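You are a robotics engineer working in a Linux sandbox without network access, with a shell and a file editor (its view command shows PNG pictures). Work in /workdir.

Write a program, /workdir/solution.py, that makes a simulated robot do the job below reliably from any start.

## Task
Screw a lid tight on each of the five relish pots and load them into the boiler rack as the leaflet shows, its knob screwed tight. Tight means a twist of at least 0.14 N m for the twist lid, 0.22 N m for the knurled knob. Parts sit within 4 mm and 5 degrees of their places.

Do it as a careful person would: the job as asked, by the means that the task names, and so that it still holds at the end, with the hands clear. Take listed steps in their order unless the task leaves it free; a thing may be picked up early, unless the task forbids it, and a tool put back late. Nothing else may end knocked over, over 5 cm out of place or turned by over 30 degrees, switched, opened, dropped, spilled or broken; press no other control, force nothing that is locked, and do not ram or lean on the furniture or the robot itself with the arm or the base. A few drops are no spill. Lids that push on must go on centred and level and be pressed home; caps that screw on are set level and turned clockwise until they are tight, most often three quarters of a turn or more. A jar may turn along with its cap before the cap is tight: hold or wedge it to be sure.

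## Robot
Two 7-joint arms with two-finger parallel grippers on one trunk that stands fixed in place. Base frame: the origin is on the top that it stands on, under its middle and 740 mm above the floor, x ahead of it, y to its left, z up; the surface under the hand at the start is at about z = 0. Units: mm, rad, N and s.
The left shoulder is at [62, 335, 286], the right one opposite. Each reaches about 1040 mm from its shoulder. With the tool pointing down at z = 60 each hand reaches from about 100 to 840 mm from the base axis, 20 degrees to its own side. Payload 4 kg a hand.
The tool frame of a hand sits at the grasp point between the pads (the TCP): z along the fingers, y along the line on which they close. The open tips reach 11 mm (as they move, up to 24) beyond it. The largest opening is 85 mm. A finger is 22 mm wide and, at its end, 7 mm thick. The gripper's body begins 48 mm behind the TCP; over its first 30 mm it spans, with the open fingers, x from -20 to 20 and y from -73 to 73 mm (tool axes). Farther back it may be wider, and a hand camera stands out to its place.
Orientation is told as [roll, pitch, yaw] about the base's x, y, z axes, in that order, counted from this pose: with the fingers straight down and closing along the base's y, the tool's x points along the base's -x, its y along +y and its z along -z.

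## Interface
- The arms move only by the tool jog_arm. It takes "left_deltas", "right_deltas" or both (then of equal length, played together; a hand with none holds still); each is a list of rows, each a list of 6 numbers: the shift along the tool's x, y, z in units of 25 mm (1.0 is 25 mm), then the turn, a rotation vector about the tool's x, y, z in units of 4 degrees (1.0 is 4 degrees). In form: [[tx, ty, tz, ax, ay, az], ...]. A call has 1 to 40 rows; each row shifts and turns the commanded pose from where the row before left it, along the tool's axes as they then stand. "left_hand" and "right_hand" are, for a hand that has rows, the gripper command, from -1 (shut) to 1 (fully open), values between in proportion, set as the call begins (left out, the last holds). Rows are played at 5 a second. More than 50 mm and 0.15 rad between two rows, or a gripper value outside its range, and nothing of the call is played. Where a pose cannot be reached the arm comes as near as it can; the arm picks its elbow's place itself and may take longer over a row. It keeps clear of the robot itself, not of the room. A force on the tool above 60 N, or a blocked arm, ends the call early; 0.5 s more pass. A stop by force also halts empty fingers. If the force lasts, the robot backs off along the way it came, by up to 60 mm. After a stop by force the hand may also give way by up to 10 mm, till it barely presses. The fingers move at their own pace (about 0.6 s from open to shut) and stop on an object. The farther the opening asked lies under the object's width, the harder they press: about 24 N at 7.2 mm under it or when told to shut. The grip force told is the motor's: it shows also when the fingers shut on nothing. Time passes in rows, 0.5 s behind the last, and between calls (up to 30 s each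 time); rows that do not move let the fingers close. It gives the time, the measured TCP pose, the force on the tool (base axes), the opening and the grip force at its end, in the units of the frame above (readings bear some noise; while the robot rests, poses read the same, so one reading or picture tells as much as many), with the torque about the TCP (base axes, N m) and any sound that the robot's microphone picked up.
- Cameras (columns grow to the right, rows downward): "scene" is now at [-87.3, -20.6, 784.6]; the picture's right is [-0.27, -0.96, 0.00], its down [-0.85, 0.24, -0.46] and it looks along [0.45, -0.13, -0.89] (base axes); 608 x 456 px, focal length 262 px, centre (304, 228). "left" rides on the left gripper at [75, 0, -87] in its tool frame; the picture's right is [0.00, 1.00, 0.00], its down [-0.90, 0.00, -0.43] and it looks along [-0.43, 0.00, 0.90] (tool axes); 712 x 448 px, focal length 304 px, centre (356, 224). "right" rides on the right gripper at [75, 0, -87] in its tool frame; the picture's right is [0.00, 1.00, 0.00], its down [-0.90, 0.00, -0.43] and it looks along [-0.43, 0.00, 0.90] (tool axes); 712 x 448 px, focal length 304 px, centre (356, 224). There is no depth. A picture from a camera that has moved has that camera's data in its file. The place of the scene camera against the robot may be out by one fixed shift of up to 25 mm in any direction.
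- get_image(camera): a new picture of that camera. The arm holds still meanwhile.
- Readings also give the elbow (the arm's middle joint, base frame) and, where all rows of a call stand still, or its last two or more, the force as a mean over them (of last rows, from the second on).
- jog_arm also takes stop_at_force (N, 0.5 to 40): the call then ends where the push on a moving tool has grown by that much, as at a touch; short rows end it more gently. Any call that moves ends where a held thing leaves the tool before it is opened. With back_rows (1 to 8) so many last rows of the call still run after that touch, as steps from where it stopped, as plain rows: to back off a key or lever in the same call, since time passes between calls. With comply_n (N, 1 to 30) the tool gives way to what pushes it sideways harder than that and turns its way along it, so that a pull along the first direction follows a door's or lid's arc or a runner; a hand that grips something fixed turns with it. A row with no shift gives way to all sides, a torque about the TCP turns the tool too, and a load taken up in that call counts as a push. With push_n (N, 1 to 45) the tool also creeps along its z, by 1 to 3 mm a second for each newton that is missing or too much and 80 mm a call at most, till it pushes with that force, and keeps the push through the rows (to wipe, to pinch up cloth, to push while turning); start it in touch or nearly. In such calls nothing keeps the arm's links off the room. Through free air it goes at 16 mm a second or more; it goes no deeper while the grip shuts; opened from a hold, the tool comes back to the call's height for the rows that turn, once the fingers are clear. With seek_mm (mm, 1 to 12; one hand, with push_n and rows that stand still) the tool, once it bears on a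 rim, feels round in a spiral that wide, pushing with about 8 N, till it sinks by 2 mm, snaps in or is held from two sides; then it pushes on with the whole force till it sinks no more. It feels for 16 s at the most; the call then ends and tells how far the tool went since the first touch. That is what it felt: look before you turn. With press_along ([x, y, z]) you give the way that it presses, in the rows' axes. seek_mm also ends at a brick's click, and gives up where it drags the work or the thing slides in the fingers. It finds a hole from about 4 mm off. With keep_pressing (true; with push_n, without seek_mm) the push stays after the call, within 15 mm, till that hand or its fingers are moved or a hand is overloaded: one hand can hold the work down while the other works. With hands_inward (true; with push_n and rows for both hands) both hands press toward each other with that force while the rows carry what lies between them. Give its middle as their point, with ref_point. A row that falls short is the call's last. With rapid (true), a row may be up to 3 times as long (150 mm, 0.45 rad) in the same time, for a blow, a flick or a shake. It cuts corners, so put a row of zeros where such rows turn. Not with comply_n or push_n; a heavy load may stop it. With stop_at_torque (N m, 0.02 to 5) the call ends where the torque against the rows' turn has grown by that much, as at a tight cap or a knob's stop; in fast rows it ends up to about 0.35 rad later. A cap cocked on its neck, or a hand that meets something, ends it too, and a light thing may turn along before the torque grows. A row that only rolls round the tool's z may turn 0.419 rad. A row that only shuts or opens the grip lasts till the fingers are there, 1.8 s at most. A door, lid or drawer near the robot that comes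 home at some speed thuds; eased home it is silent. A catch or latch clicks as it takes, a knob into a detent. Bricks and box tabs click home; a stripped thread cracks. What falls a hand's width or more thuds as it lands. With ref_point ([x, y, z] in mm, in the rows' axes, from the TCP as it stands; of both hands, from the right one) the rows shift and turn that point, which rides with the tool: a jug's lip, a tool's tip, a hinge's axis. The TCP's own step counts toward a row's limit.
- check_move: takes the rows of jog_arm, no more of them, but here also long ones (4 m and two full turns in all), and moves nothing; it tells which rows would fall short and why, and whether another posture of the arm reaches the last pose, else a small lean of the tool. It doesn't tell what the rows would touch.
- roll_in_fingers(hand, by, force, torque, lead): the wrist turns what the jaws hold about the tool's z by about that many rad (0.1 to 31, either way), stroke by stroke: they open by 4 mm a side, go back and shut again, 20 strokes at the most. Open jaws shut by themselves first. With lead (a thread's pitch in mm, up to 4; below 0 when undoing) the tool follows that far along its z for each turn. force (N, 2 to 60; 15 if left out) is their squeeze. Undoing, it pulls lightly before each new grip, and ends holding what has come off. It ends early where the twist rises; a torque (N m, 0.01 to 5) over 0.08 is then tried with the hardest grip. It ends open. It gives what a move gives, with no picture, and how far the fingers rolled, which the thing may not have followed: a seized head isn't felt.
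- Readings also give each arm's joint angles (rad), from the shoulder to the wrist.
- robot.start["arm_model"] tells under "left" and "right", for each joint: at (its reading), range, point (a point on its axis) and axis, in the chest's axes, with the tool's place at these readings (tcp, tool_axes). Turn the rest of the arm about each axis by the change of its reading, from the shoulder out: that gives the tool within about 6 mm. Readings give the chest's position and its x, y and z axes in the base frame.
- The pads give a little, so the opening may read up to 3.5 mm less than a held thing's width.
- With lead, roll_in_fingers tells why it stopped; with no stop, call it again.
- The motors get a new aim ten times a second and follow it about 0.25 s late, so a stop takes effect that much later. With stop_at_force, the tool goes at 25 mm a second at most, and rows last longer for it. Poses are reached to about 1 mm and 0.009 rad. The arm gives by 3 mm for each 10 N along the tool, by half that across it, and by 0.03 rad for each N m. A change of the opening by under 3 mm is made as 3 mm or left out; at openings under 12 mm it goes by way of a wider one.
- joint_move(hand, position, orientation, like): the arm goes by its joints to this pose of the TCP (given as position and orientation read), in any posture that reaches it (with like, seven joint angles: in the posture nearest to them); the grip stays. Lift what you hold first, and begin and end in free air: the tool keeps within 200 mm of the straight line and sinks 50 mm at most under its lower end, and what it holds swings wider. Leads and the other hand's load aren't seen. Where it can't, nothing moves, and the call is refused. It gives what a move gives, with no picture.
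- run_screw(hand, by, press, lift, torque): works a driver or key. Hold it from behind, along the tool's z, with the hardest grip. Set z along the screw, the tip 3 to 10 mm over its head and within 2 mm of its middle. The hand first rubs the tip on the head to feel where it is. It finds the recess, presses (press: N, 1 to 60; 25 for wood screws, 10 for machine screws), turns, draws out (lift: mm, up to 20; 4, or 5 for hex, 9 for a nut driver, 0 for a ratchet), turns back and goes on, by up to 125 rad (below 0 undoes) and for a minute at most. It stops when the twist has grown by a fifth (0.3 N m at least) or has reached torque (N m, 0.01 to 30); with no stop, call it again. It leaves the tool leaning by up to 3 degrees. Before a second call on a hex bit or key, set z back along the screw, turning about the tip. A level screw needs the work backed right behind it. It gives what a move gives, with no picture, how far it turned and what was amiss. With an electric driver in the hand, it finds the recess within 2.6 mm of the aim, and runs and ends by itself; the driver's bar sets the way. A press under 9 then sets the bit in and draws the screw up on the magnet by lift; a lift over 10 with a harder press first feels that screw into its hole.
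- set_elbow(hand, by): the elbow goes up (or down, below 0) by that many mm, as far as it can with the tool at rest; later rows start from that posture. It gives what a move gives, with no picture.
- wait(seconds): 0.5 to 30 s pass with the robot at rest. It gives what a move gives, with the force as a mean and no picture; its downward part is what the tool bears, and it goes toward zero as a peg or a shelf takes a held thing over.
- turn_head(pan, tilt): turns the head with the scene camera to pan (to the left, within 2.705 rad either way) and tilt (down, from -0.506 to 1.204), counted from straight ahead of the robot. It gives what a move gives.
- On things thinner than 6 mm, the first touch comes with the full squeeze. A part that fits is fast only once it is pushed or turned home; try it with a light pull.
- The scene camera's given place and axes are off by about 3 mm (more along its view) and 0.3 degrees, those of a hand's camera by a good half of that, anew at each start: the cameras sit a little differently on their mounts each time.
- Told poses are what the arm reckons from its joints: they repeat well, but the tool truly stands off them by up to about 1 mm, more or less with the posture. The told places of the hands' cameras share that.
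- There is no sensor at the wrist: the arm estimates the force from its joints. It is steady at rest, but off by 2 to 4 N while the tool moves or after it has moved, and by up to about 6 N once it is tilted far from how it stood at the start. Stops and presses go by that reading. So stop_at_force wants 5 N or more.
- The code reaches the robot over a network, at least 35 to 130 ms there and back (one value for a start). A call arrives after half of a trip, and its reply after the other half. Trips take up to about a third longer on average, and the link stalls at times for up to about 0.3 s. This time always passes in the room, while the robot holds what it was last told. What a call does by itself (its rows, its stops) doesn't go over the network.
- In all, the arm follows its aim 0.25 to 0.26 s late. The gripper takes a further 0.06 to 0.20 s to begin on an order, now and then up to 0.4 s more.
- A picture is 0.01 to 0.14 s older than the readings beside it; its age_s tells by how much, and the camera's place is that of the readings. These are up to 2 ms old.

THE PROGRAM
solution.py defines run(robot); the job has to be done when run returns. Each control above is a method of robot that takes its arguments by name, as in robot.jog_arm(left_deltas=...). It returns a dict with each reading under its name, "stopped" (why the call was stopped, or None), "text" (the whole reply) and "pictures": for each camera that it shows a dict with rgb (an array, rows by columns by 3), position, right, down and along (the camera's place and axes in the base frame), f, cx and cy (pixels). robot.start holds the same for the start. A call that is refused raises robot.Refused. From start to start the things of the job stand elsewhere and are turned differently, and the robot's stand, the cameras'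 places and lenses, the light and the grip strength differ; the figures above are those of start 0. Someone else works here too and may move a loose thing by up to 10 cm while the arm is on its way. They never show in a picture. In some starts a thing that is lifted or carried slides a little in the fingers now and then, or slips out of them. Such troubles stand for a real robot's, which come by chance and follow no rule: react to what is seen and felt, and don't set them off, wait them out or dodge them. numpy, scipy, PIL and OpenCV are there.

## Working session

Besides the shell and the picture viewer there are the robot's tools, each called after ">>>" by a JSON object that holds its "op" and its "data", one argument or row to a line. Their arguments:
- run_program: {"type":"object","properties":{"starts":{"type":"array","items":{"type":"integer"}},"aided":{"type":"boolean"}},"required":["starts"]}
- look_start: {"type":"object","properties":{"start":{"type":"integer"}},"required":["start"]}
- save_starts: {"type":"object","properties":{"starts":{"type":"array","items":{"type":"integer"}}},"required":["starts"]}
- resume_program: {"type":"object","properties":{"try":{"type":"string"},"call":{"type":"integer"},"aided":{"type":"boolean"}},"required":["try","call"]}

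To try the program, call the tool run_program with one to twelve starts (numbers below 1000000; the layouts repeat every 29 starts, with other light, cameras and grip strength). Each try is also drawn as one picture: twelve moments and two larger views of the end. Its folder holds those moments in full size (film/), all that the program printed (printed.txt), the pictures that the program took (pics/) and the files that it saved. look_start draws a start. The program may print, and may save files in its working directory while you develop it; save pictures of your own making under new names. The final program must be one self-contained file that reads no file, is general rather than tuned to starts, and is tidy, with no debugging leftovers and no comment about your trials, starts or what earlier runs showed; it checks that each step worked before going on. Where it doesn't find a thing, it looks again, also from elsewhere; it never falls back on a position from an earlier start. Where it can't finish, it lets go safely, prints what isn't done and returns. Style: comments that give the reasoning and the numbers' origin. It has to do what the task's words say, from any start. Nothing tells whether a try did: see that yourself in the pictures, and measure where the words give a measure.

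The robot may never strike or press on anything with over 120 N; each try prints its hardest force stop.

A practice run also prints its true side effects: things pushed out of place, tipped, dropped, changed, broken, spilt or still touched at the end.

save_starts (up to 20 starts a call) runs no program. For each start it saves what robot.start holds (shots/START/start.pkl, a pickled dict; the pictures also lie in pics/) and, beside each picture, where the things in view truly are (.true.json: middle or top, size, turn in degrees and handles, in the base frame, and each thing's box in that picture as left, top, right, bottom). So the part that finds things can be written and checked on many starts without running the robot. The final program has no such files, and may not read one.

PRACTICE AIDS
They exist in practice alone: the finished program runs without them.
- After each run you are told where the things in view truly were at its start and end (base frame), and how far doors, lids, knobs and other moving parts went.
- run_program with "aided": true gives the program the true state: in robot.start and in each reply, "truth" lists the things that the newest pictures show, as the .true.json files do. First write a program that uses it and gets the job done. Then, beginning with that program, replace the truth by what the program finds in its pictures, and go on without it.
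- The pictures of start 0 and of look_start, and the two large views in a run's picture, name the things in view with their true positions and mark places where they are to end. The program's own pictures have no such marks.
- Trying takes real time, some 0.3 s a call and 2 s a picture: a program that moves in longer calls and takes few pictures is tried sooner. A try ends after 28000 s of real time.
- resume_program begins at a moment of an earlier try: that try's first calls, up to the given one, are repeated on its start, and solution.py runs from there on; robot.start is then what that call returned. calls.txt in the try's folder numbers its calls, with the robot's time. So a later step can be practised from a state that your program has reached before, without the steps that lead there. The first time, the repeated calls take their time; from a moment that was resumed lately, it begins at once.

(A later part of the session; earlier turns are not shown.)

```bash
cd /workdir && cat src/1_model.py
```

```text
"""Load the boiler rack in the leaflet's order: divider, pots, lids, clamp disc, knob.

Lengths are in mm, angles in rad, and places in the base frame, with the table at z = 0.
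The parts' sizes were measured in close pictures and with the fingers' opening.
"""
import heapq
from collections import Counter, defaultdict
from copy import copy
from dataclasses import dataclass, replace
from functools import lru_cache
from itertools import chain, islice, product
from math import acos, asin, atan2, cos, pi, radians, sin, sqrt, tan

import cv2
import numpy as np
from scipy.optimize import differential_evolution, least_squares
from scipy.spatial.transform import Rotation

UP = np.array([0.0, 0.0, 1.0])


class Trouble(Exception):
    """A step did not go as it should; the message says how."""


def heading(angle):
    return np.array([cos(angle), sin(angle), 0.0])


def wrap(angle, period=2 * pi):
    return (angle + period / 2) % period - period / 2


def apart(a, b):
    """Distance between two places as seen from above."""
    return float(np.hypot(a[0] - b[0], a[1] - b[1]))


def circle(radius, z, count):
    angles = np.arange(count) * 2 * pi / count
    return np.column_stack([radius * np.cos(angles), radius * np.sin(angles), np.full(count, z)])


# ---------------------------------------------------------------------------- the parts

@dataclass(frozen=True)
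class Kind:
    name: str
    count: int
    solids: tuple        # stacked cylinders (radius, top) that enclose it
    width: float = 0.0   # what the opening reads when it is held
    tips: float = 0.0    # height of the fingertips over its foot when it is held

    @property
    def radius(self):
        return self.solids[0][0]

    @property
    def height(self):
        return self.solids[-1][1]


RACK = Kind("rack", 1, ((94, 4), (7, 103)))
# Taken by the hub, with the tips clear of the rings and the palm clear of the rack's stud.
DIVIDER = Kind("divider", 1, ((88, 29), (12.5, 52)), width=24, tips=33)
# Taken by the body, which ends 50 up, with the tips over the divider's rings.
POT = Kind("pot", 5, ((27, 68),), width=54, tips=33)
# The fingers thicken 5 mm over their tips; held so high, they pass over the neighbouring lids.
LID = Kind("lid", 5, ((26.5, 11),), width=52, tips=3.5)
DISC = Kind("disc", 1, ((69.5, 3), (13, 18)), width=26, tips=5)
KNOB = Kind("knob", 1, ((18, 33),), width=36, tips=15)
KINDS = (RACK, DISC, DIVIDER, POT, LID, KNOB)   # in the order in which they are told apart
# A pot with its lid on is taken by the lid, with the tips just over the glass's shoulder.
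CLOSED_POT = Kind("closed pot", 5, ((27, 70.3),), width=52, tips=53)

FIFTH = 2 * pi / 5
RING_ORBIT = 56.0              # from the divider's hub to the middle of a ring
RING_TO_HOLES = radians(-18)   # the leaflet shows the rings so far from the rack's straight rows of holes
PLATE_TOP, RING_TOP, POST_TOP, STUD_TOP = 4.0, 33.0, 75.0, 103.0
LID_STARTS, LID_HOME = 66.3, 63.3   # a lid's foot where its thread begins, and half a turn later
KNOB_STARTS, KNOB_HOME = 100.7, 93.0   # the same for the knob, which takes six turns
KNOB_PITCH = 1.25                   # M8


@dataclass(eq=False)
class Thing:
    kind: Kind
    foot: np.ndarray     # the middle of its underside
    angle: float = 0.0   # towards a ring (divider) or along a straight row of holes (rack)
    blur: float = 0.0    # how far off its place may be
    done: bool = False   # screwed tight or, for the divider, turned as the leaflet shows

    def ring(self, index):
        return self.foot + RING_ORBIT * heading(self.angle + index * FIFTH)


# The light parts bounce when they fall, and may come to lie any way up. Their shapes are given as
# cylinders (radius, from, to) along the axis, about the middle of the widest one.
SHAPES = {LID: [(25.8, -5, 5)], KNOB: [(12, -25, 0), (17, -2, 5)]}


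@dataclass
class Fallen:
    kind: Kind
    middle: np.ndarray
    turn: Rotation       # from upright

    @property
    def axis(self):
        return self.turn.apply(UP)

    def hulls(self):
        return [self.middle + self.turn.apply(np.vstack([circle(radius, z, 16) for z in ends]))
                for radius, *ends in SHAPES[self.kind]]

    @property
    def bottom(self):
        return np.vstack(self.hulls())[:, 2].min()


# ---------------------------------------------------------------------------- the arms

# From the robot's arm model: the shoulder, the three lengths from there to the TCP, and the
# distances from shoulder to wrist that the elbow's range leaves, less a margin.
SHOULDER = np.array([60.0, 330.0, 286.0])
UPPER_ARM, FOREARM, HAND = 421.0, 314.0, 310.0
NEAREST, FARTHEST = 255.0, 722.0
WIDE_OPEN = 85.0
PAD_HALF_WIDTH = 11.0
CAMERA = np.array([75.0, 0.0, -87.0])   # in tool axes


def tip_reach(opening):
    """How far the fingertips lie beyond the TCP: they swing on 57 mm links, from 11 to 24."""
    return 10.7 + 0.96 * (sqrt(57.15 ** 2 - (opening / 2 - 4.9) ** 2) - 43)


@dataclass(frozen=True)
class Pose:
    """A tool pose whose fingers close level, so that a held thing stays upright.

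    yaw is the heading of the camera's side; with lean the fingers point that way.
    """
    at: np.ndarray
    yaw: float
    lean: float = 0.0

    @property
    def axes(self):
        x = heading(self.yaw) * cos(self.lean) + UP * sin(self.lean)
        z = heading(self.yaw) * sin(self.lean) - UP * cos(self.lean)
        return np.column_stack([x, heading(self.yaw - pi / 2), z])

    def moved(self, shift):
        return Pose(self.at + shift, self.yaw, self.lean)

    def raised(self, by):
        return self.moved(UP * by)

    def level(self, z):
        return self.raised(z - self.at[2])

    def back(self, by):
        return self.moved(-by * self.axes[:, 2])


def holding(kind, foot, yaw, lean):
    """The pose in which the pads' middle line, 10 mm behind the tips, crosses the thing's axis."""
    crossing = foot + UP * (kind.tips + PAD_HALF_WIDTH * abs(sin(lean)) + 10 * cos(lean))
    return Pose(crossing, yaw, lean).back(tip_reach(kind.width) - 10)


def line(start, end, step=40.0):
    """Poses along a straight move, within a row's limits of 50 mm and 0.15 rad."""
    shift, turn, tilt = end.at - start.at, wrap(end.yaw - start.yaw), end.lean - start.lean
    count = int(max(np.linalg.norm(shift) / step, np.hypot(turn, tilt) / 0.125)) + 1
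    return [Pose(start.at + shift * s, start.yaw + turn * s, start.lean + tilt * s)
            for s in np.arange(1, count + 1) / count]


@lru_cache
def hand_spheres(opening):
    """Spheres (x, y, z, radius) in tool axes that stand for the fingers, body, camera and wrist."""
    tip, face = tip_reach(opening), opening / 2
    half = [(x, face + 3.5, tip - back, 3.5) for x in (-8, 0, 8) for back in (3.5, 12, 22, 33)]
    half += [(x, face + 9, tip - back, 5) for x in (-3, 3) for back in (10, 20, 30, 40)]
    half += [(x, face + out, tip - back, 8) for x in (-8, 8) for out, back in ((12, 44), (26, 50))]
    half += [(x, y, z, 13) for x in (-8, 8) for y in (20, 40, 60) for z in (-60, -80)]
    half += [(x, y, -92, 20) for x in (50, 78) for y in (10, 30)]
    middle = [(0, 0, -60, 13), (0, 0, -105, 40)] + [(0, 0, z, 46) for z in (-150, -200, -250, -HAND)]
    return np.array(half + [(x, -y, z, r) for x, y, z, r in half] + middle, float)


@dataclass
class Load:
    thing: Thing
    offset: np.ndarray   # its foot in tool axes
    lean: float          # the tool's lean, with which it stands upright
    angle: float         # its angle less the tool's yaw


class Arm:
    def __init__(self, link, name):
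        self.link, self.name = link, name
        self.side = 1 if name == "left" else -1
        self.shoulder = SHOULDER * [1, self.side, 1]
        self.load = None
        self.opening = self.opening_sent = WIDE_OPEN   # a new opening goes out with the next rows
        self.aim_at, self.aim_axes = self.at, self.axes

    def reading(self, name):
        return np.array(self.link.readings[f"{self.name}_{name}"], float)

    @property
    def at(self):
        return self.reading("position")

    @property
    def axes(self):
        return Rotation.from_euler("xyz", self.reading("orientation")).as_matrix() @ np.diag([-1.0, 1, -1])

    @property
    def width(self):
        return float(self.reading("grip_width"))

    @property
    def twist(self):
        """The torque on the tool about the vertical. Its offset is steady only while the arm rests."""
        return float(self.reading("ft_torque")[2])

    @property
    def turned_over(self):
        """Whether the shoulder is in its mirrored posture, half a turn round in its first and third joint."""
        _, raised, rolled, *_ = self.reading("joint angles")
        return raised < 0 and abs(rolled) > 1.2

    @property
    def pose(self):
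        """The commanded pose. The last joint's reading tells which way round the wrist is wound."""
        x, y, z = self.aim_axes.T
        roughly = self.azimuth(self.aim_at) - 0.7 * self.side * self.reading("joint angles")[6]
        return Pose(self.aim_at, roughly + wrap(atan2(y[0], -y[1]) - roughly), atan2(x[2], -z[2]))

    def azimuth(self, place):
        """The heading from the shoulder. With that yaw the last joint is in the middle of its range."""
        return atan2(place[1] - self.shoulder[1], place[0] - self.shoulder[0])

    def yaws(self, place, yaw, period, limit=radians(130)):
        """The yaws that differ from this by whole periods and twist the wrist within a limit, least first."""
        least = wrap(yaw - self.azimuth(place), period)
        twists = sorted(least + period * np.arange(-2, 3), key=abs)
        return [self.azimuth(place) + twist for twist in twists if abs(twist) <= limit]

    def polar(self, pose):
        """A pose as seen from the shoulder: azimuth, distance, height, twist and lean."""
        azimuth = self.azimuth(pose.at)
        return np.array([azimuth, apart(pose.at, self.shoulder), pose.at[2], pose.yaw - azimuth, pose.lean])

    def cartesian(self, corner):
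        azimuth, distance, z, twist, lean = corner
        return Pose(self.shoulder + distance * heading(azimuth), azimuth + twist, lean).level(z)

    def sweep(self, corners, step):
        """Poses that run evenly between polar corners: they stay in reach and within the wrist's stops."""
        poses = [self.cartesian(corners[0])]
        for a, b in zip(corners, corners[1:]):
            pieces = int(max(abs(b[0] - a[0]) / 0.3, abs(b[3] - a[3]) / 1.2)) + 1
            for corner in np.linspace(a, b, pieces + 1)[1:]:
                poses += line(poses[-1], self.cartesian(corner), step)
        return poses

    def joints(self, pose):
        """Elbow and wrist with the elbow straight up, or None if the pose is out of reach."""
        along = pose.axes[:, 2]
        wrist = pose.at - HAND * along
        span = np.linalg.norm(wrist - self.shoulder)
        if not NEAREST < span < FARTHEST or apart(wrist, self.shoulder) < 120:
            return None
        out = (wrist - self.shoulder) / span
        up = (UP - out * out[2]) / sqrt(1 - out[2] ** 2)
        ahead = (span ** 2 + UPPER_ARM ** 2 - FOREARM ** 2) / (2 * span)
        elbow = self.shoulder + out * ahead + up * sqrt(UPPER_ARM ** 2 - ahead ** 2)
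        # The wrist bends by 2.04 rad at most.
        return (elbow, wrist) if (wrist - elbow) @ along > FOREARM * cos(1.98) else None

    def cramp(self, pose):
        """By how much the wrist is too near the shoulder for the elbow to stay up of itself."""
        return max(0.0, 350 - apart(pose.back(HAND).at, self.shoulder))

    def spheres(self, pose, opening, load=None):
        """Spheres for the hand with its load, and for the arm with the elbow first; None if out of reach."""
        joints = self.joints(pose)
        if joints is None:
            return None
        hand = hand_spheres(opening).copy()
        hand[:, :3] = pose.at + hand[:, :3] @ pose.axes.T
        if load:
            foot = pose.at + pose.axes @ load.offset
            radius, top = load.thing.kind.solids[0]
            rim = [circle(r - 3, z, int(r / 3)) for r in np.arange(radius, 10, -20) for z in (3, top)]
            rim = foot + np.vstack(rim)
            hand = np.vstack([hand, np.column_stack([rim, np.full(len(rim), 3)])])
        elbow, wrist = joints
        links = np.vstack([np.linspace(elbow, (self.shoulder + elbow) / 2, 5), np.linspace(elbow, wrist, 7)])
        return hand, np.column_stack([links, np.full(len(links), 46)])

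    def pose_for(self, foot, yaw):
        """The pose that puts the load's foot there."""
        pose = Pose(foot, yaw, self.load.lean)
        return pose.moved(-pose.axes @ self.load.offset)

    def load_foot(self):
        return self.at + self.axes @ self.load.offset

    def carried(self):
        """The load as it now stands."""
        return replace(self.load.thing, foot=self.load_foot(), angle=self.pose.yaw + self.load.angle)

    def rows(self, poses):
        at, axes, rows = self.aim_at, self.aim_axes, []
        for pose in poses:
            turn = Rotation.from_matrix(axes.T @ pose.axes).as_rotvec(degrees=True)
            rows.append([*(axes.T @ (pose.at - at) / 25), *(turn / 4)])
            at, axes = pose.at, pose.axes
        return np.array(rows).tolist()

    def play(self, rows, **options):
        """Play rows and keep track of the commanded pose. Returns why it stopped, or None."""
        if self.opening != self.opening_sent:
            options[f"{self.name}_hand"] = 2 * self.opening / WIDE_OPEN - 1
        stopped = self.link.call("jog_arm", **{f"{self.name}_deltas": rows}, **options)["stopped"]
        self.opening_sent = self.opening
        for row in np.array(rows):
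            self.aim_at = self.aim_at + self.aim_axes @ row[:3] * 25
            self.aim_axes = self.aim_axes @ Rotation.from_rotvec(row[3:] * 4, degrees=True).as_matrix()
        # The tool scatters by half a mm round its aim, so a reading corrects the reckoned aim
        # only in part. After a stop or a larger miss the reading is all there is to go by.
        miss = Rotation.from_matrix(self.aim_axes.T @ self.axes).as_rotvec()
        lost = stopped or np.linalg.norm(self.at - self.aim_at) > 2 or np.linalg.norm(miss) > 0.02
        trust = 1.0 if lost else 0.3
        self.aim_at = self.aim_at + trust * (self.at - self.aim_at)
        self.aim_axes = self.aim_axes @ Rotation.from_rotvec(trust * miss).as_matrix()
        return stopped

    def follow(self, poses):
        """Move through free air. Two rows of rest at the end let the next picture be still."""
        poses = poses + poses[-1:] * 2
        for first in range(0, len(poses), 40):
            stopped = self.play(self.rows(poses[first:first + 40]))
            if stopped:
                raise Trouble(f"the {self.name} arm {stopped}")

    def go(self, *corners, step=30.0, within=4.0):
        """Move in straight lines, and correct until the tool is within so many mm of the last pose."""
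        goal = corners[-1]
        for _ in range(4):
            self.follow([pose for a, b in zip((self.pose, *corners), corners) for pose in line(a, b, step)])
            if np.linalg.norm(self.at - goal.at) < within:
                return
            corners = [goal]
        if np.linalg.norm(self.at - goal.at) > 4:
            raise Trouble(f"the {self.name} hand did not get to its aim")

    def feel(self, pose, step=2.0):
        """Move until something is touched; 7 N is over the 4 N that the estimate may be off."""
        step = max(step, np.linalg.norm(pose.at - self.aim_at) / 38)
        return bool(self.play(self.rows(line(self.pose, pose, step)), stop_at_force=7))

    def spin(self, angle, per_row, **options):
        """Turn clockwise, as seen from above, about the tool's own axis."""
        count = int(np.ceil(abs(angle) / per_row))
        return self.play([[0, 0, 0, 0, 0, float(np.degrees(angle)) / count / 4]] * count, **options)

    def press(self, force, **options):
        """Push straight down on the spot."""
        return self.play([[0] * 6] * 5, push_n=force, press_along=(-self.aim_axes[2]).tolist(), **options)

    def ease(self):
        """Take a push of 6 N off: the arm has given by 1.8 mm under it."""
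        self.play([[0, 0, -1.8 / 25, 0, 0, 0]])

    def grip(self, opening):
        self.opening = opening
        self.play([[0] * 6] * 2)

    def can_follow(self, poses):
        """Ask the robot, which also knows its own body and its present posture."""
        rows = self.rows(poses[:-1][::len(poses) // 39 + 1] + poses[-1:])
        return "every row is in reach" in self.link.call("check_move", **{f"{self.name}_deltas": rows})["text"]

    def lift_elbow(self, stray):
        """Jogging lets the elbow stray sideways, towards the wall or the mast: from so far, bring it back up."""
        joints = self.joints(self.pose)
        if joints and np.linalg.norm(self.reading("elbow") - joints[0]) > stray:
            self.link.call("set_elbow", hand=self.name, by=300)
            self.aim_at, self.aim_axes = self.at, self.axes

    def unwind(self, pose):
        """Go by the joints to an upright pose, with the elbow up and the wrist untwisted."""
        elbow, wrist = self.joints(pose)
        upper, fore = (elbow - self.shoulder) / UPPER_ARM, (wrist - elbow) / FOREARM
        raised, bent = atan2(upper @ heading(pose.yaw), upper[2]), acos(upper @ fore)
        self.link.call("joint_move", hand=self.name, position=pose.at.tolist(),
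                       orientation=[0, 0, wrap(pose.yaw + pi)],
                       like=[-self.side * pose.yaw, raised, 0, bent, 0, pi - raised - bent, 0])
        self.aim_at, self.aim_axes = self.at, self.axes


class Link:
    """The robot and its newest readings."""

    def __init__(self, robot):
        self.robot, self.readings = robot, robot.start

    def call(self, control, **arguments):
        try:
            reply = getattr(self.robot, control)(**arguments)
        except self.robot.Refused as refusal:
            raise Trouble(f"{control} was refused: {refusal}") from refusal
        if "left_position" in reply:
            self.readings = reply
        return reply
```

```bash
cd /workdir && cat src/2_eyes.py
```

```text
# ---------------------------------------------------------------------------- outlines

@dataclass(frozen=True, eq=False)
class Rim:
    """Points along an upright wall that has this colour on its inside.

    Points and outward normals are complex numbers, x + iy, in the thing's own frame. Where the
    wall faces the camera its outline is its bottom edge, elsewhere its top edge.
    """
    colour: str
    points: np.ndarray
    normals: np.ndarray
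    bottom: object
    top: object
    depth: float = 20.0   # how far inside the wall the colour is sure


def round_rim(colour, radius, bottom, top, count, middles=(0,), depth=20.0):
    """The rim of a cylinder; a radius below zero stands for a bore."""
    spokes = np.exp(2j * pi * np.arange(count) / count)
    points = np.concatenate([middle + abs(radius) * spokes for middle in middles])
    return Rim(colour, points, np.tile(np.sign(radius) * spokes, len(middles)), bottom, top, depth)


# For each kind its rims, and the least mean contrast that tells it from a chance likeness. Radii
# and heights are those at which the colours' edges show in close pictures. The relish is seen
# through the pot's mouth: the glass bounds it on the near side, its own level on the far side.
OUTLINES = {
    RACK: ([round_rim("grey", 94, 0, 4, 90)], 0.45),
    DISC: ([round_rim("blue", 67.5, 1.5, 2.7, 60)], 0.45),
    DIVIDER: ([round_rim("blue", radius, 19, 29, 12, RING_ORBIT * np.exp(1j * FIFTH * np.arange(5)), depth=1.0)
               for radius in (30.5, -28.5)], 0.08),
    POT: ([round_rim("relish", 21.1, 68, 63, 36)], 0.42),
    LID: ([round_rim("gold", 25.8, -0.7, 9, 36)], 0.3),
    KNOB: ([round_rim("black", 17, 27, 28.5, 32)], 0.45),
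    CLOSED_POT: ([round_rim("gold", 25.8, 58.6, 68.3, 36)], 0.3),
}
KNOB_SHANK = round_rim("black", 12, 0, 0, 32)   # shows under the head when the knob is held
# The rack's holes lie on four circles, each with a hole in each of the five straight rows.
HOLES = round_rim("dark", 2.5, PLATE_TOP, PLATE_TOP, 4, [
    radius * np.exp(2j * pi * n / count)
    for radius, count in ((30, 10), (46, 15), (62, 20), (78, 25)) for n in range(count)])

# The ways in which a place (x, y, z, angle) may be free, each scaled to shift an outline by a mm.
SLIDES, RISES, TURNS = [[1, 0, 0, 0], [0, 1, 0, 0]], [[0, 0, 1, 0]], [[0, 0, 0, 1 / RING_ORBIT]]


def joint_rims(things):
    """The rims of all these things as one outline, about the first one's foot."""
    return [replace(rim, points=complex(*(thing.foot - things[0].foot)[:2]) + rim.points * np.exp(1j * thing.angle),
                    normals=rim.normals * np.exp(1j * thing.angle),
                    bottom=rim.bottom + thing.foot[2], top=rim.top + thing.foot[2])
            for thing in things for rim in OUTLINES[thing.kind][0]]


def hull(thing, margin=3.0):
    """Points whose hull encloses the thing; of a post or hub only as much as of the part under it."""
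    radius, top = thing.kind.solids[0]
    return thing.foot + np.vstack([circle(radius + margin, z, 20) for z in (0, top + margin)])


def finger_hulls(opening):
    """The pads and the links behind them, in tool axes, as the hand camera shows them."""
    tip, face = tip_reach(opening), opening / 2
    pad = (face - 1, tip + 1), (face + 8, tip + 1), (face + 16, tip - 6), (face - 1, tip - 40), (face + 16, tip - 40)
    link = (face - 4, tip - 36), (face + 33, tip - 44), (4, -56), (face + 36, -75), (4, -75)
    return [np.array([(x, side * y, z) for x in (-half, half) for y, z in corners])
            for corners, half in ((pad, 12), (link, 20)) for side in (1, -1)]


class Leaflet:
    """The leaflet on its stand: a wedge, given by the middle of its lower edge and the way it leans."""
    HALF_WIDTH, DEPTH, HEIGHT, LEAN = 210.0, 193.0, 265.0, radians(30)

    def __init__(self, front, angle):
        self.front, self.back, self.along = front, heading(angle), heading(angle + pi / 2)

    @classmethod
    def rims(cls):
        """Its lower edge, and the lower half of its sides, which have the table behind them."""
        across, up = np.linspace(-1, 1, 12) * (cls.HALF_WIDTH - 15), np.linspace(15, 140, 6)
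        sides = [Rim("paper", up * tan(cls.LEAN) + side * cls.HALF_WIDTH, np.full(6, side), up, up)
                 for side in (1j, -1j)]
        return [Rim("paper", 1j * across, np.full(12, -1 + 0j), 0, 0), *sides]

    def hull(self):
        profile = (-3, 0), (self.DEPTH, 0), (self.HEIGHT * tan(self.LEAN), self.HEIGHT + 5)
        return np.array([self.front + side * (self.HALF_WIDTH + 5) * self.along + back * self.back + z * UP
                         for side in (1, -1) for back, z in profile])

    def distance(self, points):
        offsets = points - self.front
        behind, beside = offsets @ self.back, np.abs(offsets @ self.along) - self.HALF_WIDTH
        across = np.maximum(behind - self.DEPTH, offsets[:, 2] * sin(self.LEAN) - behind * cos(self.LEAN))
        outside = np.where((beside > 0) & (across > 0), np.hypot(beside, across), np.maximum(beside, across))
        return np.maximum(outside, offsets[:, 2] - self.HEIGHT)


class Table:
    """The table's top, which lies square to the robot."""

    def __init__(self, low, high):
        self.low, self.high = low, high
        self.edges = [(heading(0), high[0]), (heading(pi / 2), high[1]),
                      (heading(pi), -low[0]), (heading(-pi / 2), -low[1])]

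    def grid(self, step, margin):
        axes = [np.arange(low + margin, high - margin, step) for low, high in zip(self.low, self.high)]
        return np.stack(np.meshgrid(*axes, 0.0, indexing="ij"), axis=-1).reshape(-1, 3)


# ---------------------------------------------------------------------------- pictures

def ramp(values, low, high):
    return np.clip((values - low) / (high - low), 0, 1)


def lattice(counts):
    return np.array(list(product(*(range(-count, count + 1) for count in counts))), float)


class Picture:
    """A picture with its geometry, and maps of how much each pixel looks like each material."""

    def __init__(self, shot, tints):
        """tints counts the yellowish tints in all of this camera's pictures; this one is added."""
        self.position = np.array(shot["position"], float)
        self.axes = np.array([shot["right"], shot["down"], shot["along"]], float)
        self.focal, self.centre = shot["f"], np.array([shot["cx"], shot["cy"]]) - 0.5
        # The ratios of red and blue to green do not change with the light's strength, and a
        # camera's cast only shifts their logarithms. The table has the commonest yellowish tint.
        red, green, blue = cv2.split(np.log(cv2.GaussianBlur(np.float32(shot["rgb"]), (0, 0), 0.7) + 4))
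        red, blue, lit = red - green, blue - green, green > np.log(50)
        counts, reds, blues = np.histogram2d(red[lit], blue[lit], tints.shape, ((-0.27, 0.33), (-0.63, -0.23)))
        tints += counts
        row, column = np.unravel_index(cv2.GaussianBlur(tints, (0, 0), 1.5).argmax(), tints.shape)
        # Blue, grey, the table and gold lie near one line of tints, at a yellow of -0.9, 0, 1 and 2.
        # Red tells how far off that line a pixel is, and light how much brighter than the table nearby.
        self.yellow = 1 + (float(blues[column:column + 2].mean()) - blue) / 0.4
        self.red = (red - float(reds[row:row + 2].mean())) / 0.4 - 0.25 * (self.yellow - 1)
        table = np.float32(lit & (np.hypot(self.yellow - 1, self.red) < 0.2))
        usual = (green * (table + 1e-3)).sum() / (table + 1e-3).sum()
        self.light = green - (cv2.blur(green * table, (121, 121)) + 0.02 * usual) / (cv2.blur(table, (121, 121)) + 0.02)
        self.light[green > np.log(250)] *= 3   # what is clipped is brighter than it shows
        self.hidden = np.zeros(green.shape, np.uint8)
        self.maps = {}

    def paint(self, colour):
        yellow, red, light = self.yellow, self.red, self.light
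        match colour:
            case "table":
                return ramp(np.hypot(yellow - 1, 2 * red), 0.6, 0.3) * ramp(light, -1.0, -0.7)
            case "paper":
                return 1 - self.paint("table")
            case "gold":   # its highlights are paler, but brighter than the table
                return np.maximum(ramp(yellow, 1.15, 1.6), ramp(light, 0.15, 0.35) * ramp(yellow, 0.4, 0.8))
            case "relish":   # from pale pink in a highlight to deep red
                return 1.3 * np.sqrt(ramp(red, 0.1, 2.4))
            case "blue":
                return ramp(yellow + red, 0.9, -1.2)
            case "grey":
                return ramp(yellow, 0.95, 0.05) * ramp(yellow, -0.7, -0.3) * ramp(red, 0.5, 0.2)
            case "black":   # its top is a dull grey, its sides mirror the table darkly
                return ramp(0.6 * (1 - yellow) - light, 0.4, 1.4) * ramp(yellow, -0.7, -0.3) * ramp(red, 0.5, 0.2)
            case "dark":   # the divider's blue rings are left out
                return np.where(self.paint("blue") > 0.6, np.nan, -light)

    def project(self, points):
        seen = (points - self.position) @ self.axes.T
        return np.clip(self.centre + self.focal * seen[..., :2] / np.maximum(seen[..., 2:], 1), -30000, 30000)

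    def covered(self, hulls):
        mask = np.zeros_like(self.hidden)
        for points in hulls:
            if ((points - self.position) @ self.axes[2]).max() > 1:
                cv2.fillConvexPoly(mask, cv2.convexHull(np.int32(self.project(points) + 0.5)), 1)
        return mask

    def without(self, hulls):
        """The same picture, less what these hulls cover."""
        picture = copy(self)
        picture.hidden, picture.maps = self.hidden | self.covered(hulls), {}
        return picture

    def strength(self, colour):
        """The colour's map, with NaN for what is hidden."""
        if colour not in self.maps:
            self.maps[colour] = np.float32(np.where(self.hidden, np.nan, self.paint(colour)))
        return self.maps[colour]

    def sample(self, colour, points):
        """The colour's strength at rows of points; NaN where they are hidden or out of view."""
        pixels = np.float32(self.project(points))
        return np.vstack([cv2.remap(self.strength(colour), part, None, cv2.INTER_LINEAR, borderValue=np.nan)
                          for part in np.array_split(pixels, len(pixels) // 30000 + 1)])

    def contrast(self, rims, places, gap):
        """How much more colour there is just inside the rims than outside, for places (x, y, z, angle)."""
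        middles, turns = places[:, :1] + 1j * places[:, 1:2], np.exp(1j * places[:, 3:])
        # An edge is smeared over a pixel or so to each side.
        gap = np.maximum(gap, 1.2 * np.linalg.norm(places[:, :3] - self.position, axis=1, keepdims=True) / self.focal)
        parts = []
        for rim in rims:
            points, normals = middles + rim.points * turns, rim.normals * turns
            facing = ((complex(*self.position[:2]) - points) * normals.conj()).real > 0
            z = places[:, 2:3] + np.where(facing, rim.bottom, rim.top)
            inside, outside = (self.sample(rim.colour, np.dstack([xy.real, xy.imag, z]))
                               for xy in (points - np.minimum(gap, rim.depth) * normals, points + gap * normals))
            parts.append(inside - outside)
        return np.hstack(parts)

    def scores(self, rims, places, gap, in_view=1.0):
        """The mean contrast for each place; less of it counts where less than this share is in view."""
        parts = (self.contrast(rims, part, gap) for part in np.array_split(places, len(places) // 1000 + 1))
        return np.concatenate([np.nan_to_num(part).mean(axis=1) / np.maximum(np.isfinite(part).mean(axis=1), in_view)
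                               for part in parts])

    def likeness(self, kind, place, in_view):
        """The outline's contrast there as a multiple of the least one; none unless this share is in view."""
        rims, least = OUTLINES[kind]
        contrast = self.contrast(rims, place[None], 1.5)
        return np.nanmean(contrast) / least if np.isfinite(contrast).mean() >= in_view else 0.0

    def stands_free(self, thing):
        """Whether the table shows round it. That tells the knob from black parts of the robot."""
        radius, top = thing.kind.solids[0]
        around = self.sample("table", thing.foot + circle(radius + 9, top, 24)[None])
        return np.nan_to_num(around, nan=0.5).mean() > (0.62 if thing.kind is KNOB else 0.2)

    def bare(self, thing):
        """Whether mostly the table shows where the thing's body or hub would be."""
        radius, top = thing.kind.solids[-1]
        body = thing.foot + np.array([circle(0.7 * radius, z, 6) for z in np.linspace(0, top, 4)])
        return np.nan_to_num(self.sample("table", body)).mean() > 0.55


def fit(pictures, rims, places, step, moves, in_view=1.0):
    """The place where the rims show best: the best of these, refined along the moves in ever finer steps."""
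    while True:
        scores = sum(picture.scores(rims, places, 0.75 * step, in_view) for picture in pictures)
        best, step = places[scores.argmax()], step / 2
        if step < 0.1:
            return best
        places = best + step * lattice([2] * len(moves)) @ moves


def fit_near(picture, thing, reach, moves=SLIDES, in_view=1.0):
    """The place where the thing shows best, within that reach of where it is thought to be."""
    step, moves = min(4.0, reach / 2), moves + TURNS * (thing.kind is DIVIDER)
    places = [*thing.foot, thing.angle] + step * lattice([int(np.ceil(reach / step))] * len(moves)) @ moves
    return fit([picture], OUTLINES[thing.kind][0], places, step, moves, in_view)


def sightings(picture, table, kinds):
    """The things on the table that the picture shows. What one covers cannot be taken for another."""
    found, grid = [], table.grid(5, margin=15)
    grid = grid[np.linalg.norm(grid - picture.position, axis=1) < 1200]   # beyond, the knob is under 9 pixels wide
    for kind in kinds:
        rims, least = OUTLINES[kind]
        radius, top = kind.solids[-1]
        coloured = np.nan_to_num(picture.sample(rims[0].colour, grid[:, None] + circle(0.7 * radius, top, 3)))
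        angles = np.radians(np.arange(0, 72, 4)) if kind is DIVIDER else [0.0]
        places = np.array([(*foot, angle) for foot in grid[coloured.max(axis=1) > 0.5] for angle in angles])
        if not len(places):
            continue
        scores = picture.scores(rims, places, 4.0)
        for _ in range(kind.count + 5):
            if scores.max() < least / 2.5:
                break
            first = places[scores.argmax()]
            scores[np.hypot(*(places - first)[:, :2].T) < 1.7 * kind.radius] = 0
            place = fit_near(picture, Thing(kind, first[:3], first[3]), 4)
            thing = Thing(kind, place[:3], place[3], blur=np.linalg.norm(place[:3] - picture.position) / 100)
            if picture.likeness(kind, place, 0.85) > 1 and picture.stands_free(thing) and not picture.bare(thing):
                found.append(thing)
                picture = picture.without([hull(thing, margin=-3.0)])
    return found


HEAD_PANS = (-0.6, 0.6, 0.0)   # together these views cover the table


class Eyes:
    """Takes the pictures, and keeps the room's list of things in line with them."""

    def __init__(self, link, room):
        self.link, self.room = link, room
        self.sought = KINDS
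        self.refuted = []   # what was seen from afar but not from close by
        self.tints = defaultdict(lambda: np.zeros((60, 40)))
        self.shifts = defaultdict(lambda: np.zeros(3))   # each camera's true place less the told one

    def take(self, camera):
        picture = Picture(self.link.call("get_image", camera=camera)["pictures"][camera], self.tints[camera])
        return picture.without([self.room.leaflet.hull()] if self.room.leaflet else [])

    def from_head(self, pan):
        self.link.call("turn_head", pan=pan, tilt=1.15)
        picture = self.take("scene")
        picture.position += self.shifts["scene"]
        # The black fingertips would pass for the knob.
        box = np.array(list(product((-45, 45), (-95, 95), (-130, 40))))
        return picture.without([arm.at + box @ arm.axes.T for arm in self.room.arms])

    def from_hand(self, arm):
        picture = self.take(arm.name)
        picture.position += self.shifts[arm.name] @ picture.axes
        picture.hidden[-25:] = 1   # the palm
        return picture.without([arm.at + points @ arm.axes.T for points in finger_hulls(arm.width)])

    # ------------------------------------------------------------------ the first survey

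    def map_room(self, from_head, from_hands):
        """Find the table, the leaflet and the things, and how far the head camera's told place is out."""
        for _ in range(2):
            self.room.table = self.find_table(from_head + from_hands)
            self.room.leaflet = self.find_leaflet(from_head + from_hands)
            far, near = ([picture.without([self.room.leaflet.hull()]) for picture in pictures]
                         for pictures in (from_head, from_hands))
            if not self.shifts["scene"].any():
                self.shifts["scene"] = self.head_shift(far, near)
                for picture in from_head:
                    picture.position += self.shifts["scene"]
        for picture in far + near:
            self.update(picture)

    @staticmethod
    def find_table(pictures):
        """The largest yellow patch; its neighbours are of other colours."""
        xs, ys = np.arange(-700, 1500, 10.0), np.arange(-1200, 1200, 10.0)
        plane = np.stack(np.meshgrid(xs, ys, 0.0, indexing="ij"), axis=-1)[:, :, 0]
        yellow = np.any([picture.sample("table", plane) > 0.7 for picture in pictures], axis=0)
        count, patches, sizes, _ = cv2.connectedComponentsWithStats(
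            cv2.morphologyEx(np.uint8(yellow), cv2.MORPH_OPEN, np.ones((5, 5))))
        if count < 2:
            raise Trouble("no table in sight")
        top = patches == 1 + sizes[1:, cv2.CC_STAT_AREA].argmax()
        xs, ys = (axis[lengths > 0.25 * lengths.max()] for axis, lengths in ((xs, top.sum(1)), (ys, top.sum(0))))
        return Table((xs[0], ys[0]), (xs[-1], ys[-1]))

    def find_leaflet(self, pictures):
        table = self.room.table
        places = np.array([(*foot, angle) for foot in table.grid(24, 60) for angle in np.arange(54) * 2 * pi / 54])
        # Its stand is on the table too, which rules out the table's own edges.
        backs = places[:, :2] + Leaflet.DEPTH * np.column_stack([np.cos(places[:, 3]), np.sin(places[:, 3])])
        places = places[((backs > table.low) & (backs < table.high)).all(axis=1)]
        place = fit(pictures, Leaflet.rims(), places, 24, SLIDES + [[0, 0, 0, 1 / Leaflet.HALF_WIDTH]])
        return Leaflet(place[:3], place[3])

    def head_shift(self, from_head, from_hands):
        """The shift that brings the things in the head's pictures onto those in the hands' pictures."""
        sure = [thing for picture in from_hands for thing in sightings(picture, self.room.table, KINDS)]
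        slopes, misses = [], []
        for picture in from_head:
            for thing in sightings(picture, self.room.table, KINDS):
                ray = thing.foot + UP * thing.kind.solids[0][1] - picture.position
                for twin in sure:
                    if twin.kind is thing.kind and apart(twin.foot, thing.foot) < 50:
                        slopes += [[1, 0, -ray[0] / ray[2]], [0, 1, -ray[1] / ray[2]]]
                        misses += list((twin.foot - thing.foot)[:2])
        slopes = np.reshape(slopes, (-1, 3))
        return least_squares(lambda shift: [*(slopes @ shift - misses), *(shift / 8)], np.zeros(3),
                             loss="soft_l1", f_scale=3).x

    def calibrate(self, arm, pictures, rack):
        """The rack stands at one place on the table, so where it seems to be tells the camera's error."""
        seeming = [fit_near(picture, rack, 8, SLIDES + RISES)[:3] for picture in pictures]
        slopes = [np.hstack([np.eye(3)[:, :2], -picture.axes.T]) for picture in pictures]
        x, y, *shift = np.linalg.lstsq(np.vstack(slopes), np.hstack(seeming), rcond=None)[0]
        rack.foot = np.array([x, y, 0.0])
        self.shifts[arm.name] += shift

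    # ------------------------------------------------------------------ keeping track

    def update(self, picture):
        """Add what is newly in sight, move what has been moved, and forget what is gone."""
        room = self.room
        picture = picture.without(map(hull, room.loaded))
        seen = sightings(picture, room.table, [kind for kind in self.sought if kind is not RACK or not room.loaded])
        room.loose = [old for old in room.loose if old.kind is RACK or not picture.bare(old)
                      or any(apart(new.foot, old.foot) < old.kind.radius for new in room.known(old.kind, seen))]
        for new in seen:
            old = min(room.known(new.kind), key=lambda old: apart(old.foot, new.foot), default=None)
            if not old or (new.kind is not RACK and apart(old.foot, new.foot) > 1.7 * new.kind.radius):
                # A refuted thing counts again only when it shows from close by, within 350 mm.
                ghosts = room.known(new.kind, self.refuted) if new.blur > 3.5 else []
                if all(apart(new.foot, ghost.foot) > 25 for ghost in ghosts):
                    room.loose.append(new)
            elif new.blur < old.blur or apart(old.foot, new.foot) > new.blur + old.blur:
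                old.foot, old.angle, old.blur = new.foot, new.angle, new.blur

    @staticmethod
    def measure(picture, thing, reach=8.0):
        """Fit the thing's place anew, within that reach; False if it does not show there.

        A thing that is expected needs less contrast than a new one: highlights can pale it.
        """
        place = fit_near(picture, thing, reach, in_view=0.4)
        if picture.likeness(thing.kind, place, 0.3) < 0.7:
            return False
        thing.foot, thing.angle, thing.blur = place[:3], place[3], 1.0
        return True

    def confirm(self, picture, thing):
        """Whether the thing shows within 3 mm of its place."""
        twin = copy(thing)
        return self.measure(picture, twin) and apart(twin.foot, thing.foot) < 3

    def measure_rack(self, picture, rack):
        """Fit the rack and what is in it as one piece, which someone may have moved; False if it does not show."""
        stack = [rack, *self.room.loaded]
        rims, moves = joint_rims(stack), SLIDES + TURNS
        near = [*rack.foot, 0] + 3 * lattice([2, 2, 2]) @ moves
        far = fit_near(picture, rack, 130) * [1, 1, 1, 0] + 3 * lattice([60]) @ TURNS
        places = np.array([fit([picture], rims, first, 3, moves, in_view=0.3) for first in (near, far)])
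        # What lies under other parts adds no contrast, so a true fit scores from 0.2 up.
        scores = picture.scores(rims, places, 1.5, in_view=0.3)
        if scores.max() < 0.15:
            return False
        *foot, angle = places[int(scores[1] > 1.3 * scores[0])]
        axis, turn = rack.foot, Rotation.from_rotvec(angle * UP)
        for thing in stack:
            thing.foot, thing.angle = foot + turn.apply(thing.foot - axis), thing.angle + angle
        return True

    @staticmethod
    def find_lid_over(picture, seat):
        """The place of a lid over this ring or leaning out of it, at whatever height; or None."""
        place = fit_near(picture, Thing(LID, seat + UP * 80), 28, SLIDES + RISES, in_view=0.4)
        return place[:3] if picture.likeness(LID, place, 0.3) > 1 else None

    @staticmethod
    def measure_holes(picture, rack):
        """The rack's own angle shows only in its pattern of holes."""
        rack.angle = fit([picture], [HOLES], np.array([(*rack.foot, radians(n)) for n in range(72)]), 1, TURNS)[3]

    @staticmethod
    def measure_load(picture, arm):
        """Allow for what the load has slid in the fingers; False if it does not show between them."""
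        thing, load = arm.carried(), arm.load
        rims = OUTLINES[thing.kind][0] + [KNOB_SHANK] * (thing.kind is KNOB)
        moves = [[*heading(arm.pose.yaw), 0], *RISES, [*arm.axes[:, 1], 0]] + TURNS * (thing.kind is DIVIDER)
        places = np.array([
            fit([picture], rims, [*thing.foot, thing.angle] + spacing * lattice(counts[:len(moves)]) @ moves,
                step, moves, in_view=0.3)
            for counts, spacing, step in (([1, 1, 2, 12], 1, 0.7), ([4, 4, 1, 4], 3, 3))])
        # Along the line of sight a fit scatters by 2 mm, more than the grasp does. So it counts
        # only if it is clearly better than any fit near the place where the thing was grasped.
        stayed, slid = picture.scores(rims, places, 1.5, in_view=0.3)
        *foot, angle = places[int(slid > 1.1 * stayed)]
        if slid > 1.1 * stayed:
            load.offset = arm.axes.T @ (foot - arm.at) * [1, 0, 1]
        load.angle = angle - arm.pose.yaw
        return max(stayed, slid) > 0.25

    # ------------------------------------------------------------------ parts that have fallen

    def strange(self, picture, kind):
        """The map of this kind's colour, less the lids that are known."""
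        closed = self.room.known(CLOSED_POT, self.room.loaded)
        lids = self.room.known(LID) + [Thing(LID, pot.foot + UP * (LID_HOME - PLATE_TOP)) for pot in closed]
        return picture.without(map(hull, lids)).strength(OUTLINES[kind][0][0].colour)

    def patches(self, picture, kind):
        """The places of patches that have this kind's colour and about its size, but are no known thing."""
        table, rack = self.room.table, self.room.known(RACK)[0]
        mask = cv2.morphologyEx(np.uint8(self.strange(picture, kind) > 0.7), cv2.MORPH_OPEN, np.ones((3, 3)))
        _, _, sizes, middles = cv2.connectedComponentsWithStats(mask)
        for size, middle in zip(sizes[1:, cv2.CC_STAT_AREA], middles[1:]):
            ray = np.append((middle - picture.centre) / picture.focal, 1) @ picture.axes
            high, low = ((z - picture.position[2]) / ray[2] for z in (POST_TOP, 10))
            depth = high if apart(picture.position + high * ray, rack.foot) < RACK.radius else low
            place, area = picture.position + depth * ray, size * (depth / picture.focal) ** 2 / np.linalg.norm(ray)
            # From any side the knob covers 900 mm2 or more, and a lid between 600 and 2300.
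            if depth > 0 and 550 < area < 3500 and (table.low < place[:2]).all() and (place[:2] < table.high).all():
                yield place

    def fit_fallen(self, pictures, kind, place):
        """The part near this place whose silhouettes cover most of its colour and least of any other; or None."""
        gains = [np.nan_to_num(self.strange(picture, kind) - 0.5) for picture in pictures]

        def lying(values):
            return Fallen(kind, values[:3], Rotation.from_rotvec([*values[3:], 0]))

        def silhouettes(values):
            hulls = lying(values).hulls()
            return [picture.covered(hulls) for picture in pictures]

        def loss(values):
            return -sum(cv2.mean(gain, mask)[0] * cv2.countNonZero(mask)
                        for gain, mask in zip(gains, silhouettes(values)))

        bounds = [(middle - 40, middle + 40) for middle in place[:2]] + [(0, place[2] + 40)] + [(-pi, pi)] * 2
        best = differential_evolution(loss, bounds, popsize=12, tol=0.003, polish=False, seed=0).x
        # Unlike a shadow or a glare, a part stands out from what is round it in each picture.
        contrasts = [cv2.mean(gain, mask)[0] - cv2.mean(gain, cv2.dilate(mask, np.ones((11, 11))) - mask)[0]
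                     for gain, mask in zip(gains, silhouettes(best))]
        self.dbg = contrasts, lying(best)
        return lying(best) if np.mean(contrasts) > 0.55 else None
```

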